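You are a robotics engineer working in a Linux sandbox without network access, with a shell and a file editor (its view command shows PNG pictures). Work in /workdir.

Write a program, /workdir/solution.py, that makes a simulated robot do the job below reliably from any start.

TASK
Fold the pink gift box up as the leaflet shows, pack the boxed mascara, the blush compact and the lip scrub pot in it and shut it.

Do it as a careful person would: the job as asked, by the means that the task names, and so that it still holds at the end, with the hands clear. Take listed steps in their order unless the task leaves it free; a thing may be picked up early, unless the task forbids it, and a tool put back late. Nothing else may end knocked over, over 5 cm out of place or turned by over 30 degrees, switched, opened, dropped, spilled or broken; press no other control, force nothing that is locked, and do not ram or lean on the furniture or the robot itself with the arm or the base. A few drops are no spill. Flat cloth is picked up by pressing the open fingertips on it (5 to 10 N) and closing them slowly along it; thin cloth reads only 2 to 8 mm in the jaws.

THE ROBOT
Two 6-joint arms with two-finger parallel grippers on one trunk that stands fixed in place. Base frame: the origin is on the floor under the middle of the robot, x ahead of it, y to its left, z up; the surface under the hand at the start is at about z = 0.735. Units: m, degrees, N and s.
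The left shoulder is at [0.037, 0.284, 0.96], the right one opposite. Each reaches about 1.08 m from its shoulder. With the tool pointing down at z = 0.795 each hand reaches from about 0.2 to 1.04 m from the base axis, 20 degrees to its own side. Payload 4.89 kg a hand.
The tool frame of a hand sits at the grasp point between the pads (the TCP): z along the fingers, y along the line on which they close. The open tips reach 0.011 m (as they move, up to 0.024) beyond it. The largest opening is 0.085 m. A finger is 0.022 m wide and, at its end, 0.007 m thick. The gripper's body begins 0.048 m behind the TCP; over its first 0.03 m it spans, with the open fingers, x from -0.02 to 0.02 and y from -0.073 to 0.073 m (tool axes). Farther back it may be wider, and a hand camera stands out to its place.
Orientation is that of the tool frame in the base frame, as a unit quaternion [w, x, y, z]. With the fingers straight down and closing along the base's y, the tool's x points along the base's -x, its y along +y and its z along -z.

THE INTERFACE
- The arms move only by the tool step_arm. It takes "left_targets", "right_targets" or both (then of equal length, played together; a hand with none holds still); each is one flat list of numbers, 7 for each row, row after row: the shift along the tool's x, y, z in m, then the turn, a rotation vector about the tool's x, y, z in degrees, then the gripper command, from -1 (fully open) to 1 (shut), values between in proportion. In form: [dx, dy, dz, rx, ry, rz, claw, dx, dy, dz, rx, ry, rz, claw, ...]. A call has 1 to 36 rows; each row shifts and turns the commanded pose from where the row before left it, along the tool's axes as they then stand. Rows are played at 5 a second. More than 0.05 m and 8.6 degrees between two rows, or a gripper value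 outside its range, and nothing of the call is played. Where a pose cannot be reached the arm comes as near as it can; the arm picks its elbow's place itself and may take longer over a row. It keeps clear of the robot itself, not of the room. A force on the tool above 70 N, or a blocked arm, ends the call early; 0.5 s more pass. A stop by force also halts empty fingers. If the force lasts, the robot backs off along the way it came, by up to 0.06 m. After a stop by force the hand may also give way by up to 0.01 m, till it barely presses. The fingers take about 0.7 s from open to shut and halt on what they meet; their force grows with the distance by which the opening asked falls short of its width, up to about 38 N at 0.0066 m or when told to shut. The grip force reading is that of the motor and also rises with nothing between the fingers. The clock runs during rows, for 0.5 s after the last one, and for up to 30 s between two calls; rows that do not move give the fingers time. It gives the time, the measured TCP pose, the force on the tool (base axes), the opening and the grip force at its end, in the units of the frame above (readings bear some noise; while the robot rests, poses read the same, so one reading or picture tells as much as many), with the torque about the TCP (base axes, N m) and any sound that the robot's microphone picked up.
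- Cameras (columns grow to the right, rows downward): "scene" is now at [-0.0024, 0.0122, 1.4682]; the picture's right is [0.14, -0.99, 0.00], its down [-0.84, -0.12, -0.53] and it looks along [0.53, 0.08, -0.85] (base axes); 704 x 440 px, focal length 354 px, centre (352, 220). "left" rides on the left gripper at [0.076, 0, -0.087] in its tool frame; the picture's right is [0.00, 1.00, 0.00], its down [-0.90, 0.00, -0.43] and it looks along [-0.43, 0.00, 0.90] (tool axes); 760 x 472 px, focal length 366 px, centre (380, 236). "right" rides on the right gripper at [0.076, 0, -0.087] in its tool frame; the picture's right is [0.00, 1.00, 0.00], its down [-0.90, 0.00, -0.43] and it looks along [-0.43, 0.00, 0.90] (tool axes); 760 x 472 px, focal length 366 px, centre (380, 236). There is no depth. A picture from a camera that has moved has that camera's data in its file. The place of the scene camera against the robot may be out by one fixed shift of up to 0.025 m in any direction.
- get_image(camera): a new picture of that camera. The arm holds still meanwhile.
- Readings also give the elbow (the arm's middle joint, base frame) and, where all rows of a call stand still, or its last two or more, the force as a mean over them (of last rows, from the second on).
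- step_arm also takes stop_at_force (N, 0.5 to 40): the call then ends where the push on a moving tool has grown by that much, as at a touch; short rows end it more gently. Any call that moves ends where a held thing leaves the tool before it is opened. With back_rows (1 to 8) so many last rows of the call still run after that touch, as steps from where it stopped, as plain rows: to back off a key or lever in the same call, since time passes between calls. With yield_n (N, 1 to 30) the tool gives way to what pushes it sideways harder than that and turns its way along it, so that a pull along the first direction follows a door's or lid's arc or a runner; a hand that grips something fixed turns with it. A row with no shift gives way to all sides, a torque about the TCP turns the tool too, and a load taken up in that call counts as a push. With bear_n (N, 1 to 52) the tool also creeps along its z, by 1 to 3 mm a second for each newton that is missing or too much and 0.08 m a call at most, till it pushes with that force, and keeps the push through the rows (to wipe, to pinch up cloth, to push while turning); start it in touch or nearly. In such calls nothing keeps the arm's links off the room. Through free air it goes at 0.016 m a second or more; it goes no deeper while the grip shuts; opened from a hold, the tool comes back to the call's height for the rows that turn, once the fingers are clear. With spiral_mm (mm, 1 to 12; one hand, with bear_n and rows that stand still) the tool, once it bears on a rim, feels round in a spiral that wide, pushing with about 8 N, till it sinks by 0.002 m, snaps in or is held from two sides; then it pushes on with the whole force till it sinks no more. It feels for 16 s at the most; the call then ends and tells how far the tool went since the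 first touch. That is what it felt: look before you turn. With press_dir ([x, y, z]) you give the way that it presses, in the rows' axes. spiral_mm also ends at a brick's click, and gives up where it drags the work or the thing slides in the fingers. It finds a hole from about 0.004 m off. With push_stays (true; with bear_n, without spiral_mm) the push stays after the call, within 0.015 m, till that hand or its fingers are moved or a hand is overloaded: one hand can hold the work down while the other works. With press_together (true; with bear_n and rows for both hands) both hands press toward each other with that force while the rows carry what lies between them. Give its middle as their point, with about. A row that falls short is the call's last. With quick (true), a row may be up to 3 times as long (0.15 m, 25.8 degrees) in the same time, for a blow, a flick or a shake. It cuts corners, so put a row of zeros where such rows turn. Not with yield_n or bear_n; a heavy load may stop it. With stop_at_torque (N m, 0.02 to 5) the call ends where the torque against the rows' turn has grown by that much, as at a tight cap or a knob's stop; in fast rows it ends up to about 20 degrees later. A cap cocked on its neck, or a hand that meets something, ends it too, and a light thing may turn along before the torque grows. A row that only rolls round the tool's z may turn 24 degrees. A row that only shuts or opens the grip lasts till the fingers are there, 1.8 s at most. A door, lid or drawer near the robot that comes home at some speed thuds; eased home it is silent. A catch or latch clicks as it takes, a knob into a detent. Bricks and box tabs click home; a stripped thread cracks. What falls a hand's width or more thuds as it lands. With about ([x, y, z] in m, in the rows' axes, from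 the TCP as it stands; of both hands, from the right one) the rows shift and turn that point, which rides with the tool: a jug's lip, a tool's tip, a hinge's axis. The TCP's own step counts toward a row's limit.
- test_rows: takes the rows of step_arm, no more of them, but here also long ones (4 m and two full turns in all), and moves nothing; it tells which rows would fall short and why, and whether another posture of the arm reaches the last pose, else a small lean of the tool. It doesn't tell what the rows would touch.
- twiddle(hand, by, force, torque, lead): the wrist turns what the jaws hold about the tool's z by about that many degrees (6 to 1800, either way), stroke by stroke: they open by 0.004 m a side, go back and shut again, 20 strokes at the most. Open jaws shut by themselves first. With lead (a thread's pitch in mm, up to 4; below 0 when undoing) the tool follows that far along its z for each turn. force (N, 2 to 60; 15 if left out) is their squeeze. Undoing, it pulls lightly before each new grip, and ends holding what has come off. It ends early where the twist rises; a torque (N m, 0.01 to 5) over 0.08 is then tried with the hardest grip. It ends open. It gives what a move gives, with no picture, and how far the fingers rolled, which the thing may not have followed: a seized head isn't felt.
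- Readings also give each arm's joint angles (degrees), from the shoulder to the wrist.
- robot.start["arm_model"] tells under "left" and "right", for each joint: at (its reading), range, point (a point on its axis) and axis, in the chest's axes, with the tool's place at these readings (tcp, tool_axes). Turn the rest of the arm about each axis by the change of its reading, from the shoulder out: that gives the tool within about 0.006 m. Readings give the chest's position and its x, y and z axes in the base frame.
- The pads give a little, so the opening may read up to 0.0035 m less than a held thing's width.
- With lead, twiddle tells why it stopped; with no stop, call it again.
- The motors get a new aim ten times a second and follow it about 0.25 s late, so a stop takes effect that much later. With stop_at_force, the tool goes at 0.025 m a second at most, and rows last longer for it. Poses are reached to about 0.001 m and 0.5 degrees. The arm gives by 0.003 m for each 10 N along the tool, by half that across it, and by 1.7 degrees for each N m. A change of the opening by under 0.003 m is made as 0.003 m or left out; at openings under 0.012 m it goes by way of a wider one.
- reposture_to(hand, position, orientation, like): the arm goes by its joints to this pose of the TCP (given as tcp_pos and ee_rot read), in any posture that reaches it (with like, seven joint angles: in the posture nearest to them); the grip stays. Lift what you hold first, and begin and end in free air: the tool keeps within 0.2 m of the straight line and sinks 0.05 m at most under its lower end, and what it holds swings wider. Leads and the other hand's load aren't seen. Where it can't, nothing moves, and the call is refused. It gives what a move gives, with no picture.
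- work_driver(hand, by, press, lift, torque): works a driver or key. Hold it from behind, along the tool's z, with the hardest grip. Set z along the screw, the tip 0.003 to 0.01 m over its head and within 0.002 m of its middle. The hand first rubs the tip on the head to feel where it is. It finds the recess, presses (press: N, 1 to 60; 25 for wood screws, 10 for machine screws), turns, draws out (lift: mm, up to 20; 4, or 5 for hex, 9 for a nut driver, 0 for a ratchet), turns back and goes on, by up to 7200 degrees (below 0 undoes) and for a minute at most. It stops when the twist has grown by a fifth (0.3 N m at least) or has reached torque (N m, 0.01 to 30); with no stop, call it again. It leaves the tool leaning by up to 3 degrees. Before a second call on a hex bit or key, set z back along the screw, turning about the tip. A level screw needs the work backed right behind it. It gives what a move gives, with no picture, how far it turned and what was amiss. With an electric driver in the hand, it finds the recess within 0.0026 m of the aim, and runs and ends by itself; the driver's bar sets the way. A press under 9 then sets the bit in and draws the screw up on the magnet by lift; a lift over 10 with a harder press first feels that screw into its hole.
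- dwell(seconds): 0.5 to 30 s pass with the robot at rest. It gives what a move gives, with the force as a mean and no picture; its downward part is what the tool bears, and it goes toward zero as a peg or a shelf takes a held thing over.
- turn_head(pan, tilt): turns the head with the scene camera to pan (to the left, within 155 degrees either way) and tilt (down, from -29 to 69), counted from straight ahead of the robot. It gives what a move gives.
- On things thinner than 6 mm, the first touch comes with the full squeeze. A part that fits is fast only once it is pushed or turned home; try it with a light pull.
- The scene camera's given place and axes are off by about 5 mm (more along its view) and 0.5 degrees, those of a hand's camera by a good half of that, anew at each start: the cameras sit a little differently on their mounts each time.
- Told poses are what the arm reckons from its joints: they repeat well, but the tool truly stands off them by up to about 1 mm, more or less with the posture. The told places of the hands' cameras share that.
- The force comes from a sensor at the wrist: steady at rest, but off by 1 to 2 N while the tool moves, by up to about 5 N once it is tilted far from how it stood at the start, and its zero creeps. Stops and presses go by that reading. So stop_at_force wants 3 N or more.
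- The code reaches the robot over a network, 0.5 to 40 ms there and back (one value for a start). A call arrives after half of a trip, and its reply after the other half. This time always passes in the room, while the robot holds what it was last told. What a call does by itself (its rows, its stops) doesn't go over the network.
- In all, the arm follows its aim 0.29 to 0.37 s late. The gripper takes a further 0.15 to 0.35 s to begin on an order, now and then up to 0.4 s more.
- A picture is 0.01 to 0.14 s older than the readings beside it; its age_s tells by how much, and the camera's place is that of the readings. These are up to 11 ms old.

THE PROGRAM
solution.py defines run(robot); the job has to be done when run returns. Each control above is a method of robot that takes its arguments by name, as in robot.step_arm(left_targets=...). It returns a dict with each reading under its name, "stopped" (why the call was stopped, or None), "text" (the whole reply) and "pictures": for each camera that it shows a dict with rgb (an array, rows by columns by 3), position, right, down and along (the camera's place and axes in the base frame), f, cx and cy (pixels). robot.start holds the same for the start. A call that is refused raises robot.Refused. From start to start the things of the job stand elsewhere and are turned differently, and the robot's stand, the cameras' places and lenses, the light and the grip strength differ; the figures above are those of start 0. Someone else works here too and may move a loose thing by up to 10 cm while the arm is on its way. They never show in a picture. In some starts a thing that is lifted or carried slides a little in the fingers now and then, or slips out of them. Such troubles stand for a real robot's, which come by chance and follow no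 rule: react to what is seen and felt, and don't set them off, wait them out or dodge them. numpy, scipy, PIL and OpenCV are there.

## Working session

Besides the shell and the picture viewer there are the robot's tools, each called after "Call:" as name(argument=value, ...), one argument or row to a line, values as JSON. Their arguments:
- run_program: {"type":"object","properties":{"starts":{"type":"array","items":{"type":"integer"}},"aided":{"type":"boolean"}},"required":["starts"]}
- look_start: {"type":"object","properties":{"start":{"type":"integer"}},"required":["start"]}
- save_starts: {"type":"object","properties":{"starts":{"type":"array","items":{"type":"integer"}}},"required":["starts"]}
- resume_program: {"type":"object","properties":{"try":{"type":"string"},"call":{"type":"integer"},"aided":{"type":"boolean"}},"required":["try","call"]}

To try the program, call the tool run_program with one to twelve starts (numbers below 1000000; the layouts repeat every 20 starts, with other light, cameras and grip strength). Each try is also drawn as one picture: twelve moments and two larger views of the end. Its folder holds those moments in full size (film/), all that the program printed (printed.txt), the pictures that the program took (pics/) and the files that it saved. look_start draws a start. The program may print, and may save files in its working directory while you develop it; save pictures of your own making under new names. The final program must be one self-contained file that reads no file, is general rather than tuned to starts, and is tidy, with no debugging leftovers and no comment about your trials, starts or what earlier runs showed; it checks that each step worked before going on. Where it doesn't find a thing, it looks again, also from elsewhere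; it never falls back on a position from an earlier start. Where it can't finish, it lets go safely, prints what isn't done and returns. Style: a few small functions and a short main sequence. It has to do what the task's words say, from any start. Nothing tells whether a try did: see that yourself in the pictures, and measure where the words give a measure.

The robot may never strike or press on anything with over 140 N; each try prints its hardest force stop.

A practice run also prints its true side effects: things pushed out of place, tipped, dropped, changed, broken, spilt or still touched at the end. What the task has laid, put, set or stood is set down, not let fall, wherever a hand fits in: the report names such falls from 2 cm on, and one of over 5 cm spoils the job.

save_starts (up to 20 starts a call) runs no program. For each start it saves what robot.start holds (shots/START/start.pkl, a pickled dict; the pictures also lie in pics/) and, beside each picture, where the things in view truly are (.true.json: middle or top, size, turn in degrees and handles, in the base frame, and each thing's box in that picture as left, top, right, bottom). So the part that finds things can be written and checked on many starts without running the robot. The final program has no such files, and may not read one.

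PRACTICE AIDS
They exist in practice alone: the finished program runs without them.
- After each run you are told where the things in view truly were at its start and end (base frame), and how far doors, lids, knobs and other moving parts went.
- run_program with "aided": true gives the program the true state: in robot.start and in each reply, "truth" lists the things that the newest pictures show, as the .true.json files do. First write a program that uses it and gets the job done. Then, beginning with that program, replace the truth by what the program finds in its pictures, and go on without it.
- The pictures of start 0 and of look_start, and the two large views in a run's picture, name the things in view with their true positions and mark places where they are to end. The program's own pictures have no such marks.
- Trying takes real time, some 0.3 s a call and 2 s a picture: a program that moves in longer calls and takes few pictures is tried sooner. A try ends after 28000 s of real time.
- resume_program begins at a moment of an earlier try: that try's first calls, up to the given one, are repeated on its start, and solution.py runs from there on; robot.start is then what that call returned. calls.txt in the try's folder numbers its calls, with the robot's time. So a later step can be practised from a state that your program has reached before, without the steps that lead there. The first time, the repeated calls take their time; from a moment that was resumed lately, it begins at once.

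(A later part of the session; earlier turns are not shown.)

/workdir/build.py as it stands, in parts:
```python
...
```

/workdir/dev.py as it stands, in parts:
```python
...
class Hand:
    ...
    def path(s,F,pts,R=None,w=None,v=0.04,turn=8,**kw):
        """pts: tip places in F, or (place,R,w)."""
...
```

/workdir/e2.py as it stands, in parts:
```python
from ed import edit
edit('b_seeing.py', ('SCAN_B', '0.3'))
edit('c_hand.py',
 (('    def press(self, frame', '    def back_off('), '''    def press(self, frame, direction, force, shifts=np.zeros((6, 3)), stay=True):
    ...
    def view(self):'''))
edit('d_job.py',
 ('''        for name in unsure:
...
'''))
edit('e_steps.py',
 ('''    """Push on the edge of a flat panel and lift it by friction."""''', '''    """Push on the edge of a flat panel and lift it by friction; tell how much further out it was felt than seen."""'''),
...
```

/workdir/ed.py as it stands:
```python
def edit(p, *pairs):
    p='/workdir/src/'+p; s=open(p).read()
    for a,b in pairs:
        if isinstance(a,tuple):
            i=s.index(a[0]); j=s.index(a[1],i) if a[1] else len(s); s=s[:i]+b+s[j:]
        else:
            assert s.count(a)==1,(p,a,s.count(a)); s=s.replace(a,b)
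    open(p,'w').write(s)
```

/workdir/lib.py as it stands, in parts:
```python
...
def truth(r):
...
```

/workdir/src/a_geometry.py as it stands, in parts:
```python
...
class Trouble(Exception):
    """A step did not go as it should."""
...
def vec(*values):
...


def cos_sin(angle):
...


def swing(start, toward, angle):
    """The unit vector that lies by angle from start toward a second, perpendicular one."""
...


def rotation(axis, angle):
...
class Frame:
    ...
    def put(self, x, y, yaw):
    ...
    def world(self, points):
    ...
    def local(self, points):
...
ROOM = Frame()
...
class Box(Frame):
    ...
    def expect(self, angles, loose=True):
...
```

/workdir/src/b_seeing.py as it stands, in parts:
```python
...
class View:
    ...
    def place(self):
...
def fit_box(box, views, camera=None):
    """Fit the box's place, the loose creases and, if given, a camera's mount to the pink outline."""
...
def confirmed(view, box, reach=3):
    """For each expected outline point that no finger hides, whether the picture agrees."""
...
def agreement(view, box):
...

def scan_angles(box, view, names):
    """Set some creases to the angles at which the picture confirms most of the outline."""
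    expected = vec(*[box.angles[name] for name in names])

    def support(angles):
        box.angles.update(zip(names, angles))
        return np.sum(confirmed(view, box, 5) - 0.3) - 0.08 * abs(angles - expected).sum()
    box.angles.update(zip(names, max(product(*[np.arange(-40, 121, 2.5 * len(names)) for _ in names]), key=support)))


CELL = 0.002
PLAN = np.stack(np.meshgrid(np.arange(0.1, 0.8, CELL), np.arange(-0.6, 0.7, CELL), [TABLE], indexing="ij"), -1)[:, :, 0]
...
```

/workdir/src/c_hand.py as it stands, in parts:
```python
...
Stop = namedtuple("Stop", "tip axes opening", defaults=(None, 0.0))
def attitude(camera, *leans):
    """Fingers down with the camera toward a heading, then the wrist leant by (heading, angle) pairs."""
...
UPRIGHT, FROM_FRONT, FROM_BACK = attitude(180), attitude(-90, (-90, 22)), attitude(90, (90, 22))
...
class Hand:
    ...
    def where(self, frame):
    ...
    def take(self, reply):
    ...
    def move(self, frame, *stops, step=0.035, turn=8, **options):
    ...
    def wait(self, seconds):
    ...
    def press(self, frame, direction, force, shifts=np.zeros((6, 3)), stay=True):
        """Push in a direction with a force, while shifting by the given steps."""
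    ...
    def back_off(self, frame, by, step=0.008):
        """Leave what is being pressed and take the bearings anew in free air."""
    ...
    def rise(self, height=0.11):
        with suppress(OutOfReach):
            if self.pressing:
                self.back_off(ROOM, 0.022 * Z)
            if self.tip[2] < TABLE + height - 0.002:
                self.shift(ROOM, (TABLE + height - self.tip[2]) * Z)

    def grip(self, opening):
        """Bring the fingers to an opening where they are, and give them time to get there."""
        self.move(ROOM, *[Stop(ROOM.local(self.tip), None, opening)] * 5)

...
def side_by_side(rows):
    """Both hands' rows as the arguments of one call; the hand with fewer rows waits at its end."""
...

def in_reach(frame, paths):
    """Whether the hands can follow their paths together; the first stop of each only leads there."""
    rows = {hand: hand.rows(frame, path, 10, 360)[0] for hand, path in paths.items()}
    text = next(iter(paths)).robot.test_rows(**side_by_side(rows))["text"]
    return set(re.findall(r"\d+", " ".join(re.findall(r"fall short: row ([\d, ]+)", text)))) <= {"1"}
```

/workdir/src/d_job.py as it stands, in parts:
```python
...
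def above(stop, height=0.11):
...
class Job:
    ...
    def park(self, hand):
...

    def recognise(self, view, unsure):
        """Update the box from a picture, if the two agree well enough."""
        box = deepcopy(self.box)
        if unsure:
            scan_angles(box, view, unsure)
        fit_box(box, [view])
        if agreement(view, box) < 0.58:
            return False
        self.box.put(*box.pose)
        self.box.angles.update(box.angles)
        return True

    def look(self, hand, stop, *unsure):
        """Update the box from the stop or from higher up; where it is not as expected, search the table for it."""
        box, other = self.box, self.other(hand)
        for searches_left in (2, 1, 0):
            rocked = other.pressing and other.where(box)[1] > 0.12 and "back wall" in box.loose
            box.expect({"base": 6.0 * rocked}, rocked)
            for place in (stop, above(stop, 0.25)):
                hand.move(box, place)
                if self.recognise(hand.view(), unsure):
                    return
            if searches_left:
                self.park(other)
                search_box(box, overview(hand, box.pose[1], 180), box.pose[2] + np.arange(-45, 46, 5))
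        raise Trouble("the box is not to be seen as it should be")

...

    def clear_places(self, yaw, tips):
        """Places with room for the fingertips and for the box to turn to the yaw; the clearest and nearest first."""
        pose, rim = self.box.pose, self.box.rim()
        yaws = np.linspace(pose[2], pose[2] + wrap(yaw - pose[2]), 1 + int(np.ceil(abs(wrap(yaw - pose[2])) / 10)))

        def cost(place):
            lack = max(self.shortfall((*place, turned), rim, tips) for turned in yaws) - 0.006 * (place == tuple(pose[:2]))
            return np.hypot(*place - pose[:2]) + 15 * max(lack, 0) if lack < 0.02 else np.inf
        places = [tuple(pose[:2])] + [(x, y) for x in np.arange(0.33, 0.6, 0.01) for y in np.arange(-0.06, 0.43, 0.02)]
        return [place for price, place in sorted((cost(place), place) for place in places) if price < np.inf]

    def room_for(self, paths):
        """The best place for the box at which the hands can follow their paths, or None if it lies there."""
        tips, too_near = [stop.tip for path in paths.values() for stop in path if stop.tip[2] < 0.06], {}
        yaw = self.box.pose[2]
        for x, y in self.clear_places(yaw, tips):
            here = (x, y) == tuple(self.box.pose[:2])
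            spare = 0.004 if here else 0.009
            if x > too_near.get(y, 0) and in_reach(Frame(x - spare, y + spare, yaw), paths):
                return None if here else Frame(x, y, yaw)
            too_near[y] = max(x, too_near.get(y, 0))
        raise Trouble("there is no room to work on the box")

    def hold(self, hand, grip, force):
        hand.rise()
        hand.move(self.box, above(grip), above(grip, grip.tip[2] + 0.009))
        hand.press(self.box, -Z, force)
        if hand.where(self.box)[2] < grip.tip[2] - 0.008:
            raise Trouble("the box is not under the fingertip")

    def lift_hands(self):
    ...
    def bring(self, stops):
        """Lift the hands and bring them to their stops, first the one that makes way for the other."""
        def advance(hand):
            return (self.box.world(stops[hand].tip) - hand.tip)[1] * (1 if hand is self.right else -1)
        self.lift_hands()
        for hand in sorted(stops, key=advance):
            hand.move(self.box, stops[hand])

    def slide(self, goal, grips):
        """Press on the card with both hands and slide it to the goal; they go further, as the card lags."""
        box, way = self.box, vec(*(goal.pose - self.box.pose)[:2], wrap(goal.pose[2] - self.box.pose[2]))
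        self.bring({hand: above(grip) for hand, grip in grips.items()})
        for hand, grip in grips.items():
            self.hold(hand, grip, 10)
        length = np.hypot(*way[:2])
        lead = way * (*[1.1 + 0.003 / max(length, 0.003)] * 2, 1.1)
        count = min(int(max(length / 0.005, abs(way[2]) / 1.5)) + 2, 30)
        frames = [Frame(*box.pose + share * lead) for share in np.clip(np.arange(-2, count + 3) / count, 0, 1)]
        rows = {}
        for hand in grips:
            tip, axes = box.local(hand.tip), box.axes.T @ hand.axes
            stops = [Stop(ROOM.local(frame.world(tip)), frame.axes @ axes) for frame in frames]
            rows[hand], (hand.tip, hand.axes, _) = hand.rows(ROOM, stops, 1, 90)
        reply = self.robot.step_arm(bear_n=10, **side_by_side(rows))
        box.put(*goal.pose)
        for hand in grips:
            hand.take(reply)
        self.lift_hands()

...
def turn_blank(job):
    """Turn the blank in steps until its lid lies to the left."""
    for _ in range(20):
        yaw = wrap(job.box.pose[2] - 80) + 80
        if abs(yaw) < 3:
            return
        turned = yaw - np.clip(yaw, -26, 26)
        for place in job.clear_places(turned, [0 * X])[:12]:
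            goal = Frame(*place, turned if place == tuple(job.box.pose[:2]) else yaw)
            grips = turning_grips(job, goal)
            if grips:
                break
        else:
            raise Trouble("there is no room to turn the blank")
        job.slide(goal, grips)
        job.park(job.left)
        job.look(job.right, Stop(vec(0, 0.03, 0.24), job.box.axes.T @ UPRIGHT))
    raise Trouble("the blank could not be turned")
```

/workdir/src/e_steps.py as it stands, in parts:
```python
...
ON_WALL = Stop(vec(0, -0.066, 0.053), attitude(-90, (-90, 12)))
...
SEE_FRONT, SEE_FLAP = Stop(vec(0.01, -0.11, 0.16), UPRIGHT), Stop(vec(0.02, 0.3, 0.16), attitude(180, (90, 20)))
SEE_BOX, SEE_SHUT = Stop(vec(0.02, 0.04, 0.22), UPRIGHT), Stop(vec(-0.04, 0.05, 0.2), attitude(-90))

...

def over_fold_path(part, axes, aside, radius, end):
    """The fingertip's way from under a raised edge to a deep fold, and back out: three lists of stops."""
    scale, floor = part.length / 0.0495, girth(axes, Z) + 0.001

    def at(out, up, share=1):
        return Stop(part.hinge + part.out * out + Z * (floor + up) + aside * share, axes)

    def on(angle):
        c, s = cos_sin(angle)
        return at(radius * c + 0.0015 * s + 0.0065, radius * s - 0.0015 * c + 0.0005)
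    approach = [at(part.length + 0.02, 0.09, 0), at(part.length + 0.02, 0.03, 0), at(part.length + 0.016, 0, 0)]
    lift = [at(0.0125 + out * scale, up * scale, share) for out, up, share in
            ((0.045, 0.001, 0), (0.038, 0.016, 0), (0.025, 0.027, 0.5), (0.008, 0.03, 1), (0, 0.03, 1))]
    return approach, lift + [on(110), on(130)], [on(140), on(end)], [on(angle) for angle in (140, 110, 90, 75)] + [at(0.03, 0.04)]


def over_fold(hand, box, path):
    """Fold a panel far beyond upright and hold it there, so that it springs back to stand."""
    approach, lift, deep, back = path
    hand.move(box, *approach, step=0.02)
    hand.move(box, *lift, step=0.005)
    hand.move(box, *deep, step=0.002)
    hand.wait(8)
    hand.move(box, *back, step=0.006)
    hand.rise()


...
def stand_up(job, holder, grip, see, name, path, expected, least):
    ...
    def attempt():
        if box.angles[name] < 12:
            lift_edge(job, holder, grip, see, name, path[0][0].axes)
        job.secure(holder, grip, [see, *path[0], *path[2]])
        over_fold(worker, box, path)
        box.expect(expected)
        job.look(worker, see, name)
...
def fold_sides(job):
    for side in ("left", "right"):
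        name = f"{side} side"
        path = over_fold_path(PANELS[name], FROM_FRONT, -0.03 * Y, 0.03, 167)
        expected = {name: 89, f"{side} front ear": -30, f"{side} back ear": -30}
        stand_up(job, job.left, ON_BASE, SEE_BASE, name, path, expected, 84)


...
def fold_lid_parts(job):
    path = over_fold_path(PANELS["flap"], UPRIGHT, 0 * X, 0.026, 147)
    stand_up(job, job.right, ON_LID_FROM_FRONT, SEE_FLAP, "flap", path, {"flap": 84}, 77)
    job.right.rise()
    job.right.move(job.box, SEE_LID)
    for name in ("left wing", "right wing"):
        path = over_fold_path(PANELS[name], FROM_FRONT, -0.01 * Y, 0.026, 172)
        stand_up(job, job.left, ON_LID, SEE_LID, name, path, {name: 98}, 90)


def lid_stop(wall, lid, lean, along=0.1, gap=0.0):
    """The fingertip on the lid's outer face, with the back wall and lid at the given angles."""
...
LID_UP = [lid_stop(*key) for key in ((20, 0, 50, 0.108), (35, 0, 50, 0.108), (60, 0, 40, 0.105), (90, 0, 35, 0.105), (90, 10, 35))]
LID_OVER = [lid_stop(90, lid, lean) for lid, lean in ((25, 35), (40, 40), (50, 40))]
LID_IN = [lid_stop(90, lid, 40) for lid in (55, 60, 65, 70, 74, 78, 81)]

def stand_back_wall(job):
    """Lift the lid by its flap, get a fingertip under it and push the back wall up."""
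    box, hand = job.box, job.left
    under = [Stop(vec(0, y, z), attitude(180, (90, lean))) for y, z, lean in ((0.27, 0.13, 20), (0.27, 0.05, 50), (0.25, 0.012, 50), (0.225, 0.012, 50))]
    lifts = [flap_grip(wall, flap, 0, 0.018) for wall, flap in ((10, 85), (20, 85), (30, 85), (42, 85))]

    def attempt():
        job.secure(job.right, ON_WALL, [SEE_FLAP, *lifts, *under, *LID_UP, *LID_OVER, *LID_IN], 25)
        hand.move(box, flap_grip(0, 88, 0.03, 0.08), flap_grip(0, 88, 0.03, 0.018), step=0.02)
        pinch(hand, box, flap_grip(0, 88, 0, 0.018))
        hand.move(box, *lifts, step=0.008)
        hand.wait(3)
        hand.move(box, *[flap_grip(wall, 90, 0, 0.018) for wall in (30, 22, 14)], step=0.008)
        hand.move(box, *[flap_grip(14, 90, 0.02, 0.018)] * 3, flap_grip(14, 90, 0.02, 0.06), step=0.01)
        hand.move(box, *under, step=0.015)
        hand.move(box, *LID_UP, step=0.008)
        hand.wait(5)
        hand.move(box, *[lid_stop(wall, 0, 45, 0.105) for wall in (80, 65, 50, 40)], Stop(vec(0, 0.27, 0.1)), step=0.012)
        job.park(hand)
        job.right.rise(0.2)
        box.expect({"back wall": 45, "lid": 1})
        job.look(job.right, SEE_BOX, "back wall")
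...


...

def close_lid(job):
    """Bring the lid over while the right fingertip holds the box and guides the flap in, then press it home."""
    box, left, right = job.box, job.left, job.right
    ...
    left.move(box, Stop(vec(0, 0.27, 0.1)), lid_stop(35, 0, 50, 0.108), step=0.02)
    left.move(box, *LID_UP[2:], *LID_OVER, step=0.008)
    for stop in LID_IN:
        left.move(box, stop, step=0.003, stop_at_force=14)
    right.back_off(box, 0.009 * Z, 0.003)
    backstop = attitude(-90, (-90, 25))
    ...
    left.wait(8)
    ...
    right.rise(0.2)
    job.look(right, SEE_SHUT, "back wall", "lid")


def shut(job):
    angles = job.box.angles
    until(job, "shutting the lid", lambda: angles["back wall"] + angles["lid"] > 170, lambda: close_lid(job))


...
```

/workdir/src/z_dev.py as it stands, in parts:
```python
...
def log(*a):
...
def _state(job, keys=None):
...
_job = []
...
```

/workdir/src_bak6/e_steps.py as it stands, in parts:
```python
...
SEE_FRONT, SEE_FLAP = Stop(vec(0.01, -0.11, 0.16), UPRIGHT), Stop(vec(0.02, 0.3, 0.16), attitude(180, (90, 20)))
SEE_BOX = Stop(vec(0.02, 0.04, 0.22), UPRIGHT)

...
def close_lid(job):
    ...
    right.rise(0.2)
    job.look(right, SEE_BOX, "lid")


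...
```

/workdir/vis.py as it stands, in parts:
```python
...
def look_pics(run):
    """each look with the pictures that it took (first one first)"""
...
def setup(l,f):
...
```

```bash
cd /workdir; cat > e3.py <<'E'
from ed import edit
edit('b_seeing.py', (('def scan_angles(', 'CELL = 0.002'), '''def support(view, box, reach=3):
    return np.sum(confirmed(view, box, reach) - 0.3)


def best_fit(box, view, unsure):
    """A copy of the box fitted to the view, from its expected shape or from the best of all angles of the unsure creases."""
    def variant(angles):
        other = deepcopy(box)
        other.angles.update(zip(unsure, angles))
        return other
    expected = vec(*[box.angles[name] for name in unsure])
    guesses = [variant(expected)]
    if unsure:
        scan = product(*[np.arange(-40 * name.endswith("ear"), 100, 2.5 * len(unsure)) for name in unsure])
        guesses.append(variant(max(scan, key=lambda angles: support(view, variant(angles), 5) - 0.08 * abs(angles - expected).sum())))
    for guess in guesses:
        fit_box(guess, [view])
    return max(guesses, key=lambda guess: support(view, guess))


'''))
edit('d_job.py',
 (('    def recognise(self', '    def look(self'), ''),
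 ('''                hand.move(box, place)
                if self.recognise(hand.view(), unsure):
                    return
''', '''                with suppress(OutOfReach):
                    hand.move(box, place)
                view = hand.view()
                seen = best_fit(box, view, unsure)
                if agreement(view, seen) > 0.58:
                    box.put(*seen.pose)
                    box.angles.update(seen.angles)
                    return
'''),
 ('def clear_places(self, yaw, tips):', 'def clear_places(self, yaw, tips, leftmost):'),
 ('np.arange(-0.06, 0.43, 0.02)]', 'np.arange(-0.06, leftmost, 0.02)]'),
 ('if lack < 0.02 else np.inf', 'if lack < 0.02 and place[1] < leftmost else np.inf'),
 ('self.clear_places(yaw, tips):', 'self.clear_places(yaw, tips, 0.295):'),
 ('job.clear_places(turned, [0 * X])', 'job.clear_places(turned, [0 * X], 0.435)'),
 ('''        job.park(job.left)
        job.look(job.right, Stop(vec(0, 0.03, 0.24)''', '''        job.park(job.right)
        job.look(job.left, Stop(vec(0, 0.03, 0.24)'''))
edit('e_steps.py',
 (('def over_fold_path(', '    scale, floor'), '''Fold = namedtuple("Fold", "approach lift deep push back")


def over_fold_path(part, axes, aside, radius, end, force=0):
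    """The fingertip's way from under a raised edge to a deep fold, the push that it gives there and its way out."""
'''),
 ('    return approach, lift + [on(110), on(130)], [on(140), on(end)], [on(angle) for angle in (140, 110, 90, 75)] + [at(0.03, 0.04)]',
  '''    back = [on(angle) for angle in (end - 25, 105, 85, 70)] + [at(0.03, 0.04)]
    return Fold(approach, lift + [on(110), on(125)], [on(end)], force * swing(part.out, Z, 235), back)'''),
 (('    approach, lift, deep, back = path', '    hand.rise()'), '''    hand.move(box, *path.approach, step=0.02)
    hand.move(box, *path.lift, step=0.005)
    hand.move(box, *path.deep, step=0.002)
    force = np.linalg.norm(path.push)
    if force:
        hand.press(box, path.push / force, force)
    hand.wait(8)
    hand.move(box, *path.back, step=0.006)
'''),
 ('path[0][0].axes', 'path.approach[0].axes'), ('[see, *path[0], *path[2]]', '[see, *path.approach, *path.deep]'),
 ('-0.03 * Y, 0.03, 167)', '-0.03 * Y, 0.03, 165, 22)'),
 ('f"{side} front ear": -30, f"{side} back ear": -30', 'f"{side} front ear": -22, f"{side} back ear": -22'),
 ('name, path, expected, 84)', 'name, path, expected, 83)'),
 ('0 * X, 0.026, 147)', '0 * X, 0.026, FLAP_END)'), ('{"flap": 84}, 77)', '{"flap": 77}, 63)'),
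 ('    left.move(box, *LID_UP[2:], *LID_OVER, step=0.008)\n', '''    if left.move(box, *LID_UP[2:], *LID_OVER, step=0.005, stop_at_force=14):
        raise Trouble("the lid jams")
'''),
 ('> 170, lambda: close_lid(job))', '> 170, lambda: close_lid(job), 2)'),
 ('SEE_BOX, SEE_SHUT =', 'FLAP_END = 135\nSEE_BOX, SEE_SHUT ='))
E
python e3.py; sed -i 's/\[on(110), on(125)\], \[on(end)\]/[on(110), on(125)], [on(angle) for angle in np.linspace(125, end, 4)]/' src/e_steps.py
cat > t6.py <<'E'
import os; os.environ['OMP_NUM_THREADS']='1'; os.environ['OPENBLAS_NUM_THREADS']='1'
from vis import *
import vis, lib
from multiprocessing import Pool
SH=dict(lib.SHORT); SH.update({'flap':'FL','left wing':'LW','right wing':'RW'})
def one(l):
    t=lib.truth({'truth':l['truth']}); u=l['unsure']
    if SH[u[0]] not in t: return None
    pic,v,b=setup(l,l['last']); b.expect({'base':6.0*bool(l['after'][1]['base'])},bool(l['after'][1]['base']))
    b=best_fit(b,v,u)
    return l['run'][:3]+'_'+l['run'][9:],l['n'],SH[u[0]],round(t[SH[u[0]]]),round(sum(l['after'][1][k]-t[SH[k]] for k in u)),round(sum(b.angles[k]-t[SH[k]] for k in u)),round(float(agreement(v,b)),2)
if __name__=='__main__':
    L=[]
    for run in sys.argv[1:]:
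        for l in look_pics(run):
            if l['files'] and l['unsure']: l['run']=run; L.append(l)
    R=[r for r in Pool(2).map(one,L) if r]; print(len(R))
    print([r for r in R if abs(r[5])>7 or len(r[2])==2 and r[2]=='BW' and r[3]>48 or r[2]=='FL' and r[3]>60])
E
python t6.py 063_start2 063_start4 063_start6 063_start8 063_start1 063_start5 063_start10 2>&1 | tail -5
cat > exp.py <<'E'
def pack(job): pass
def watch(job):
    for k in range(3): job.right.wait(10); job.right.view(); log(_state(job, ['back wall', 'lid', 'flap']))
STEPS = STEPS[:8] + (("shut", shut), ("watch", watch))
E
python build.py dev v=1 resume=063_start6:6 exp=exp.py
```

```text
122
[('063_6', 334, 'FL', 84, -15, -1, 0.82), ('063_6', 347, 'FL', 85, -1, -1, 0.8), ('063_6', 544, 'BW', 51, 0, 0, 0.85), ('063_8', 348, 'FL', 83, -1, -1, 0.83), ('063_8', 573, 'BW', 87, 39, 1, 0.75), ('063_1', 360, 'FL', 82, -1, -1, 0.79), ('063_1', 614, 'BW', 87, 11, 6, 0.78), ('063_5', 364, 'FL', 81, -1, -1, 0.85), ('063_5', 606, 'BW', 88, -3, 3, 0.67), ('063_10', 349, 'FL', 84, -1, -1, 0.8), ('063_10', 571, 'BW', 87, 40, 1, 0.85)]
resume at call 321
1333 lines
```

Call:
resume_program(
  try="063_start6",
  call=321,
  aided=true,
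)

```text
start 6: the program ran to its end; ended at 888 s after 154 calls; force stops 0; side effects: none; picture: runs/064_start6/film.png
truly, at the start (base frame, m): pink gift box middle [0.394, 0.101, 0.736], turned -9.0 degrees; boxed mascara middle [0.302, -0.2, 0.749], turned 16.0 degrees; pink gift box inside top [0.394, 0.103, 0.738], turned -9.0 degrees; blush compact middle [0.305, -0.277, 0.748], turned -1.0 degrees; lip scrub pot middle [0.345, -0.345, 0.749], turned 20.0 degrees; gift box leaflet middle [0.706, 0.096, 0.868], turned -93.0 degrees; pink gift box right side middle [0.501, 0.084, 0.736], turned to -0.0 degrees (shut 90.0, open 0.0); pink gift box right back ear middle [0.515, 0.174, 0.736], turned to 0.0 degrees (shut 90.0, open 0.0); pink gift box right front ear middle [0.487, -0.007, 0.736], turned to -0.0 degrees (shut 90.0, open 0.0); pink gift box right lid wing middle [0.518, 0.264, 0.736], turned to 0.0 degrees (shut 90.0, open 0.0); pink gift box back wall middle [0.408, 0.191, 0.736], turned to -0.0 degrees (shut 90.0, open 0.0); folded shorts middle [0.394, -0.745, 0.759], turned -89.0 degrees; folded shorts middle [0.387, -0.748, 0.743], turned -91.0 degrees; pink gift box front wall middle [0.38, 0.011, 0.736], turned to -0.0 degrees (shut 90.0, open 0.0); pink gift box wall top middle [0.375, -0.017, 0.736], turned to -0.0 degrees (shut 90.0, open 0.0); pink gift box lid middle [0.421, 0.276, 0.736], turned to -0.0 degrees (shut 90.0, open 0.0)
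truly, at the end (base frame, m): pink gift box middle [0.399, 0.071, 0.737], turned 0.0 degrees; boxed mascara middle [0.302, -0.2, 0.749], turned 16.0 degrees; pink gift box inside top [0.399, 0.073, 0.738], turned 0.0 degrees; blush compact middle [0.305, -0.277, 0.748], turned -1.0 degrees; lip scrub pot middle [0.345, -0.345, 0.749], turned 20.0 degrees; pink gift box lid flap middle [0.399, 0.142, 0.901], turned to 76.0 degrees (shut 90.0, open 0.0); pink gift box left lid wing middle [0.322, 0.147, 0.838], turned to 99.0 degrees (shut 90.0, open 0.0); pink gift box lid middle [0.399, 0.166, 0.836], turned to 42.8 degrees (shut 90.0, open 0.0); pink gift box right lid wing middle [0.475, 0.147, 0.838], turned to 98.9 degrees (shut 90.0, open 0.0); pink gift box left back ear middle [0.343, 0.135, 0.761], turned to 89.6 degrees (shut 90.0, open 0.0); pink gift box back wall middle [0.399, 0.154, 0.756], turned to 50.5 degrees (shut 90.0, open 0.0); pink gift box left side middle [0.315, 0.071, 0.761], turned to 90.7 degrees (shut 90.0, open 0.0); pink gift box right back ear middle [0.455, 0.135, 0.761], turned to 88.9 degrees (shut 90.0, open 0.0); pink gift box wall top middle [0.399, 0.008, 0.785], turned to 93.4 degrees (shut 90.0, open 0.0); pink gift box left front ear middle [0.344, 0.008, 0.761], turned to 89.6 degrees (shut 90.0, open 0.0); pink gift box right side middle [0.483, 0.071, 0.761], turned to 89.7 degrees (shut 90.0, open 0.0)
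truly, parts that move: pink gift box right side turns from 90 (shut) to 0 (open) degrees: -0 at the start, -0 to 147.2 on the way, 89.7 at the end; pink gift box right back ear turns from 90 (shut) to 0 (open) degrees: 0 at the start, -29.5 to 150.8 on the way, 88.9 at the end; pink gift box right front ear turns from 90 (shut) to 0 (open) degrees: -0 at the start, -29.6 to 152.4 on the way, 89.6 at the end; pink gift box right lid wing turns from 90 (shut) to 0 (open) degrees: 0 at the start, 0 to 166.3 on the way, 98.9 at the end; pink gift box back wall turns from 90 (shut) to 0 (open) degrees: -0 at the start, -0 to 90.5 on the way, 50.5 at the end; pink gift box front wall turns from 90 (shut) to 0 (open) degrees: -0 at the start, -0 to 90.5 on the way, 89.4 at the end; pink gift box wall top turns from 90 (shut) to 0 (open) degrees: -0 at the start, -0 to 97.8 on the way, 93.4 at the end; pink gift box lid turns from 90 (shut) to 0 (open) degrees: -0 at the start, -1.5 to 74.8 on the way, 42.8 at the end
```

```bash
cd /workdir; r=064_start6; grep "^      #" runs/$r/log.txt | grep -o " FL=[-0-9]*" | tr -d '\n' | sed 's/ FL=/ /g'; echo; grep "look.* flap" runs/$r/log.txt | grep -o " FL=[^ ]*" | tr -d '\n'; echo; awk '/^== 8/,0' runs/$r/log.txt | sed -E 's/ +/ /g; s/ w0.0 g[0-9.]+//' | cut -c1-140 | tail -32
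```

```text
 16 124 131 78 83 79 84 78 76
 FL=76/78
 #446 l move [ 1.7 -9.1 116.9] F[2.1 2.1 3.8] FL=76
 #447 l move [ 1.8 -8.7 117.3] F[1.4 1.1 4.3] 
 #448 l move [ 1.8 -8.7 117. ] F[1.8 1.3 5. ] 
 #449 l move [ 1.8 -8.8 116.9] F[2.3 1.4 4.9] 
 #450 l move [ 1.8 -8.8 116.9] F[2. 2. 4.9] 
 #451 l move [ 1.6 -8.5 116.8] F[1.8 1.5 5.5] 
 #452 l move [ 1.7 -8.5 116.8] F[2.2 1.9 5.9] 
 #453 r move [ 0.6 -65.7 52.1] F[ 1.9 -2.8 4.6] 
 #454 r move [ -1. -78.9 33.3] F[ 1. -2.1 -0.1] BW=90
 #455 l press [ 1.4 -8.7 103.2] F[ 1.5 -2.1 2.1] LID=56
 #456 l press [ 1.1 -21. 91.8] F[ 1. -0.9 1.5] LID=66
 #457 l wait [ 1.9 -21. 77.6] F[ 1.4 -1.5 4.1] LID=75
 #458 l move [ 1.7 -21.4 88.7] F[ 1.2 -1.6 0.6] LID=68
 #459 r move [ -1. -108.5 62.9] F[ 1.1 -0.4 -0.7] 
 #460 l move [ 1.1 19.4 148.8] F[ 1.1 -1.7 0.1] LID=49
 #461 l move [ 1.3 19.3 160.7] F[ 1.1 -1.4 0.5] 
 #462 l move [ 29.8 320. 240.7] F[-0.6 -0. 0.5] BW=50
 #463 r move [ -0.2 -108.5 199. ] F[ 1. -0.6 -0.8] LID=43
 #464 r move [-41.1 51.2 198. ] F[ 0.5 -0.2 0.3] 
 #465 r wait [-41.1 51.1 197.8] F[ 0.6 -0.4 0.2] 
 #466 848s look r back wall,lid (0.399,0.096,-0.2) a=0.82/161 err(0.2,25.4,-0.2) BW=96/50 FL=88/76 LBE=89/90 LW=95/99 LID=90/43 RBE=90/89 RW
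== 9 watch #466 848s real 468s
 #467 r wait [-41.1 60.7 197.8] F[ 0.2 -0.4 0.2] 
 #468 r wait [-41.1 60.7 197.8] F[ 0.3 -0.4 0.2] 
err(0.2,25.4,-0.2) BW=96/50 FL=88/76 LID=90/43
 #470 r wait [-41.1 60.6 197.8] F[ 0.2 -0.6 0.5] 
 #471 r wait [-41.1 60.7 197.8] F[ 0.2 -0.6 0.2] 
err(0.2,25.4,-0.2) BW=96/50 FL=88/76 LID=90/43
 #473 r wait [-41.1 60.6 197.8] F[ 0.3 -0.5 0.3] 
 #474 r wait [-41.1 60.6 197.8] F[ 0.3 -0.4 0.4] 
err(0.2,25.4,-0.2) BW=96/50 FL=88/76 LID=90/43
== end #475 888s real 502s err(0.2,25.4,-0.2) BW=96/50 FL=88/76 LBE=89/90 LW=95/99 LID=90/43 RBE=90/89 RW=95/99
```

```bash
cd /workdir
cat > e4.py <<'E'
from ed import edit
edit('c_hand.py', ('def in_reach(', '''def move_together(frame, paths, **options):
    """Lead both hands through their stops in step, one row for each stop; tell whether they ended at a touch."""
    rows = {}
    for hand, stops in paths.items():
        rows[hand], (hand.tip, hand.axes, hand.opening) = hand.rows(frame, stops, 1, 90)
    reply = next(iter(paths)).robot.step_arm(**side_by_side(rows), **options)
    return any([hand.take(reply) for hand in paths])


def in_reach('''))
edit('d_job.py', (('''        rows = {}
        for hand in grips:''', '''        self.lift_hands()

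    def secure'''), '''        paths = {hand: [Stop(ROOM.local(frame.world(box.local(hand.tip))), frame.axes @ box.axes.T @ hand.axes) for frame in frames]
                 for hand in grips}
        box.put(*goal.pose)
        move_together(ROOM, paths, bear_n=10)
'''))
edit('e_steps.py',
 (('LID_OVER = ', '\n\ndef stand_back_wall'), '''LID_OVER = [lid_stop(90, 25, 35), lid_stop(90, 40, 40)]
LID_IN = [lid_stop(90, lid, 40) for lid in np.linspace(41, 81, 60)]
'''),
 ('*LID_OVER, *LID_IN], 25)', '*LID_OVER, LID_IN[-1]], 25)'),
 ('SEE_BOX, SEE_SHUT = Stop(vec(0.02, 0.04, 0.22), UPRIGHT), Stop(vec(-0.04, 0.05, 0.2), attitude(-90))', 'SEE_BOX = Stop(vec(0.02, 0.04, 0.22), UPRIGHT)'),
 (('def close_lid(job):', '    right.back_off(box, 0.009'), '''def tuck_flap(job):
    """Bring the lid over while the right finger holds the box and guides the flap in; it rocks so that the flap can't stick."""
    box, left, right = job.box, job.left, job.right
    job.look(right, above(ON_WALL, 0.13))
    job.hold(right, ON_WALL, 25)
    left.move(box, Stop(vec(0, 0.27, 0.22), LID_UP[1].axes))
    left.move(box, Stop(vec(0, 0.27, 0.1)), lid_stop(35, 0, 50, 0.108), step=0.02)
    rocking = [Stop(box.local(right.tip), rotation(Y, 12 * cos_sin(24 * row)[1]) @ ON_WALL.axes) for row in range(1, 31)]
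    if left.move(box, *LID_UP[2:], *LID_OVER, step=0.005, stop_at_force=14) or any(
            move_together(box, {left: half, right: rocking}, stop_at_force=20) for half in (LID_IN[:30], LID_IN[30:])):
        left.move(box, *LID_OVER[::-1], *LID_UP[:0:-1], Stop(vec(0, 0.27, 0.1)), step=0.015)
        raise Trouble("the flap does not go in")


def close_lid(job):
    """Tuck the flap in, press the lid home against the right finger and see whether it stays down."""
    box, left, right = job.box, job.left, job.right
    tuck_flap(job)
'''),
 ('job.look(right, SEE_SHUT,', 'job.look(right, SEE_BOX,'))
E
python e4.py; cat >> exp.py <<'E'
_mt = move_together
def move_together(frame, paths, **o):
    res = False
    for k in range(0, 30, 30):
        res = _mt(frame, {h: p[k:k + 30] for h, p in paths.items()}, **o); job = _job[0]; t = _lib.truth({'truth': job.robot.truth})
        log('   together', res, *[(h.where(job.box) * 1000).round(1) for h in paths], *[h.force(job.box).round(1) for h in paths], {k: round(t[k]) for k in ('BW', 'LID', 'FL') if k in t})
    return res
E
python build.py dev v=1 resume=064_start6:8 exp=exp.py; tail -2 runs/064_start6/calls.txt; head -2 runs/064_start6/calls.txt
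```

```text
resume at call 436
1351 lines
474 887.8 s dwell
475 887.9 s get_image
1 2.1 s step_arm
2 4.1 s step_arm
```

```bash
cd /workdir; ls; cat exp.py; wc -l src/*.py solution.py
```

```text
__pycache__
build.py
dev.py
e1.py
e2.py
e3.py
e4.py
ed.py
exp.py
expbase.py
fw.py
grip.pkl
gripview.py
layouts.py
lg.py
lib.py
mos.py
ops.py
pics
reachmap.py
rect.py
reg.py
runs
shots
show.py
solution.py
src
src_bak6
start0
t.py
t2.py
t5.py
t6.py
t7.py
v
vis.py
x_once.py
x_slide.py
def pack(job): pass
def watch(job):
    for k in range(3): job.right.wait(10); job.right.view(); log(_state(job, ['back wall', 'lid', 'flap']))
STEPS = STEPS[:8] + (("shut", shut), ("watch", watch))
_mt = move_together
def move_together(frame, paths, **o):
    res = False
    for k in range(0, 30, 30):
        res = _mt(frame, {h: p[k:k + 30] for h, p in paths.items()}, **o); job = _job[0]; t = _lib.truth({'truth': job.robot.truth})
        log('   together', res, *[(h.where(job.box) * 1000).round(1) for h in paths], *[h.force(job.box).round(1) for h in paths], {k: round(t[k]) for k in ('BW', 'LID', 'FL') if k in t})
    return res
   166 src/a_geometry.py
   268 src/b_seeing.py
   159 src/c_hand.py
   204 src/d_job.py
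   449 src/e_steps.py
    89 src/z_dev.py
  1350 solution.py
  2685 total
```

Call:
resume_program(
  try="064_start6",
  call=436,
  aided=true,
)

```text
start 6: the program ran to its end; ended at 894 s after 34 calls; force stops 0; side effects: none; picture: runs/065_start6/film.png
truly, at the start (base frame, m): pink gift box middle [0.394, 0.101, 0.736], turned -9.0 degrees; boxed mascara middle [0.302, -0.2, 0.749], turned 16.0 degrees; pink gift box inside top [0.394, 0.103, 0.738], turned -9.0 degrees; blush compact middle [0.305, -0.277, 0.748], turned -1.0 degrees; lip scrub pot middle [0.345, -0.345, 0.749], turned 20.0 degrees; gift box leaflet middle [0.706, 0.096, 0.868], turned -93.0 degrees; pink gift box right side middle [0.501, 0.084, 0.736], turned to -0.0 degrees (shut 90.0, open 0.0); pink gift box right back ear middle [0.515, 0.174, 0.736], turned to 0.0 degrees (shut 90.0, open 0.0); pink gift box right front ear middle [0.487, -0.007, 0.736], turned to -0.0 degrees (shut 90.0, open 0.0); pink gift box right lid wing middle [0.518, 0.264, 0.736], turned to 0.0 degrees (shut 90.0, open 0.0); pink gift box back wall middle [0.408, 0.191, 0.736], turned to -0.0 degrees (shut 90.0, open 0.0); folded shorts middle [0.394, -0.745, 0.759], turned -89.0 degrees; folded shorts middle [0.387, -0.748, 0.743], turned -91.0 degrees; pink gift box front wall middle [0.38, 0.011, 0.736], turned to -0.0 degrees (shut 90.0, open 0.0); pink gift box wall top middle [0.375, -0.017, 0.736], turned to -0.0 degrees (shut 90.0, open 0.0); pink gift box lid middle [0.421, 0.276, 0.736], turned to -0.0 degrees (shut 90.0, open 0.0)
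truly, at the end (base frame, m): pink gift box middle [0.4, 0.107, 0.737], turned 0.0 degrees; boxed mascara middle [0.302, -0.2, 0.749], turned 16.0 degrees; pink gift box inside top [0.4, 0.109, 0.738], turned 0.0 degrees; blush compact middle [0.305, -0.277, 0.748], turned -1.0 degrees; lip scrub pot middle [0.345, -0.345, 0.749], turned 20.0 degrees; pink gift box lid middle [0.4, 0.114, 0.785], turned to 93.1 degrees (shut 90.0, open 0.0); pink gift box back wall middle [0.4, 0.175, 0.761], turned to 87.5 degrees (shut 90.0, open 0.0); pink gift box wall top middle [0.4, 0.043, 0.785], turned to 93.3 degrees (shut 90.0, open 0.0); pink gift box right back ear middle [0.457, 0.17, 0.761], turned to 89.4 degrees (shut 90.0, open 0.0); pink gift box right lid wing middle [0.477, 0.111, 0.767], turned to 98.9 degrees (shut 90.0, open 0.0); pink gift box right side middle [0.484, 0.107, 0.761], turned to 89.7 degrees (shut 90.0, open 0.0); pink gift box left back ear middle [0.344, 0.17, 0.761], turned to 89.5 degrees (shut 90.0, open 0.0); pink gift box left lid wing middle [0.324, 0.111, 0.767], turned to 99.0 degrees (shut 90.0, open 0.0); pink gift box lid flap middle [0.4, 0.052, 0.764], turned to 86.6 degrees (shut 90.0, open 0.0); pink gift box inner wall middle [0.4, 0.047, 0.761], turned to 85.9 degrees (shut 90.0, open 0.0); pink gift box front wall middle [0.4, 0.04, 0.761], turned to 89.4 degrees (shut 90.0, open 0.0)
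truly, parts that move: pink gift box right side turns from 90 (shut) to 0 (open) degrees: -0 at the start, -0 to 89.7 on the way, 89.7 at the end; pink gift box right back ear turns from 90 (shut) to 0 (open) degrees: 0 at the start, 0 to 89.4 on the way, 89.4 at the end; pink gift box right front ear turns from 90 (shut) to 0 (open) degrees: -0 at the start, -0 to -0 on the way, -0 at the end; pink gift box right lid wing turns from 90 (shut) to 0 (open) degrees: 0 at the start, 0 to 166.3 on the way, 98.9 at the end; pink gift box back wall turns from 90 (shut) to 0 (open) degrees: -0 at the start, -0 to 90.5 on the way, 87.5 at the end; pink gift box front wall turns from 90 (shut) to 0 (open) degrees: -0 at the start, -0 to 90.5 on the way, 89.4 at the end; pink gift box wall top turns from 90 (shut) to 0 (open) degrees: -0 at the start, -0 to 93.3 on the way, 93.3 at the end; pink gift box lid turns from 90 (shut) to 0 (open) degrees: -0 at the start, -1.5 to 93.1 on the way, 93.1 at the end
```

```bash
cd /workdir; cat runs/065_start6/log.txt | cut -c1-260 | tail -60
```

```text
== 8 shut #436 0s real 0s
      #437 r move [ -0.2 -65.1 129.6] F[ 0.4 -0.5  0.1] w0.0 g19.7 RS=90 LS=91 LFE=90 RBE=89 LBE=90 FW=89 WT=93 IW=86 BW=45 FL=78 LW=99
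      #438 r wait [ -0.3 -65.1 129.4] F[ 0.3 -0.5 -0.1] w0.0 g19.6 
 #439 785s look r  (0.399,0.106,-0.1) a=0.94/188 err(0.4,1.2,-0.1) BW=41/45 FL=76/78 LBE=87/90 LW=91/99 LID=6 RBE=90/89 RW=96
      #440 r move [ -0.6 -66.1  61.3] F[ 0.5 -1.3  0.1] w0.0 g19.3 
      #441 r press [ -0.4 -64.9  51.9] F[-4.1 -1.6 25.8] w0.0 g13.4 
      #442 l move [  0.7 269.3 220. ] F[ 1.7 -1.7  0.5] w0.0 g19.0 
      #443 l move [  0.1 198.4  84.8] F[ 1.8 -1.3  0.7] w0.0 g19.4 RW=99
      #445 l move [  1.5   4.1 128.3] F[ 1.3 -0.6  0.7] w0.0 g19.7 BW=90 LID=39
   together False [  1.5 -19.7 102.2] [  0.7 -65.3  52. ] [ 2.3 -0.5  3. ] [-3.2 -2.7 23.2] {'BW': 90, 'LID': 60, 'FL': 97}
   together False [  1.1 -32.1  71.4] [  1.  -65.3  51.9] [ 2.5 -0.4  3.5] [-1.8 -2.6 23.5] {'BW': 90, 'LID': 81, 'FL': 109}
      #448 r move [  1.1 -66.   52.2] F[ 1.5 -3.4  4.8] w0.0 g14.1 LID=81 FL=107
      #449 r move [ -1.5 -78.1  33. ] F[ 1.  -0.8 -0.6] w0.0 g19.7 FL=96
      #450 l press [  1.9 -32.8  57.6] F[ 0.8 -1.9  1.7] w0.0 g19.3 BW=88 LID=90 FL=89
      #451 l press [  2.1 -43.9  49.5] F[0.7 1.1 5.9] w0.0 g19.8 BW=90 LID=93 FL=88
      #452 l wait [  2.1 -44.   49.5] F[-0.2  0.9  9.1] w0.0 g19.4 
      #453 l move [  1.8 -44.4  59.3] F[ 1.1 -1.8  0.2] w0.0 g19.4 BW=88
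      #454 r move [  -1.8 -108.5   62.9] F[ 1.2 -0.7 -1.1] w0.0 g19.5 
      #455 l move [  1.7  -4.6 119.5] F[ 1.4 -1.9  0.3] w0.0 g19.5 
      #456 l move [  1.3  -4.3 160.1] F[ 1.3 -1.7  0.3] w0.0 g19.4 
      #457 l move [ 29.6 319.7 240.7] F[-0.4 -0.3  0.5] w0.0 g19.6 
      #458 r move [  -0.8 -107.9  198.1] F[ 1.  -0.5 -1.2] w0.0 g19.5 
      #459 r move [ 19.1  40.6 217.7] F[ 0.5 -0.7  0. ] w0.0 g19.5 
      #460 r wait [ 19.   41.2 217.6] F[ 0.  -0.9  0.1] w0.0 g19.1 
 #461 852s look r back wall,lid (0.399,0.107,-0.3) a=0.76/226 err(-1.0,-0.0,-0.3) BW=85/88 FL=88/87 LBE=87/90 LW=95/99 LID=92/93 RBE=90/89 RW=95/99
== 9 watch #461 852s real 121s
      #462 r wait [ 19.2  40.8 217.6] F[ 0.1 -0.7  0.1] w0.0 g20.5 
      #463 r wait [ 19.2  40.8 217.6] F[-0.3 -0.9  0.2] w0.0 g19.7 
err(-1.0,-0.0,-0.3) BW=85/88 FL=88/87 LID=92/93
      #465 r wait [ 19.2  40.8 217.6] F[ 0.  -0.8  0.3] w0.0 g19.3 
      #466 r wait [ 19.2  40.8 217.6] F[ 0.2 -0.6  0.1] w0.0 g18.9 
err(-1.0,-0.0,-0.3) BW=85/88 FL=88/87 LID=92/93
      #468 r wait [ 19.2  40.8 217.6] F[ 0.  -0.7 -0.2] w0.0 g19.0 
      #469 r wait [ 19.2  40.8 217.6] F[ 0.2 -0.4  0.1] w0.0 g19.6 
err(-1.0,-0.0,-0.3) BW=85/88 FL=88/87 LID=92/93
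== end #470 894s real 157s err(-1.0,-0.0,-0.3) BW=85/88 FL=88/87 LBE=87/90 LW=95/99 LID=92/93 RBE=90/89 RW=95/99
```

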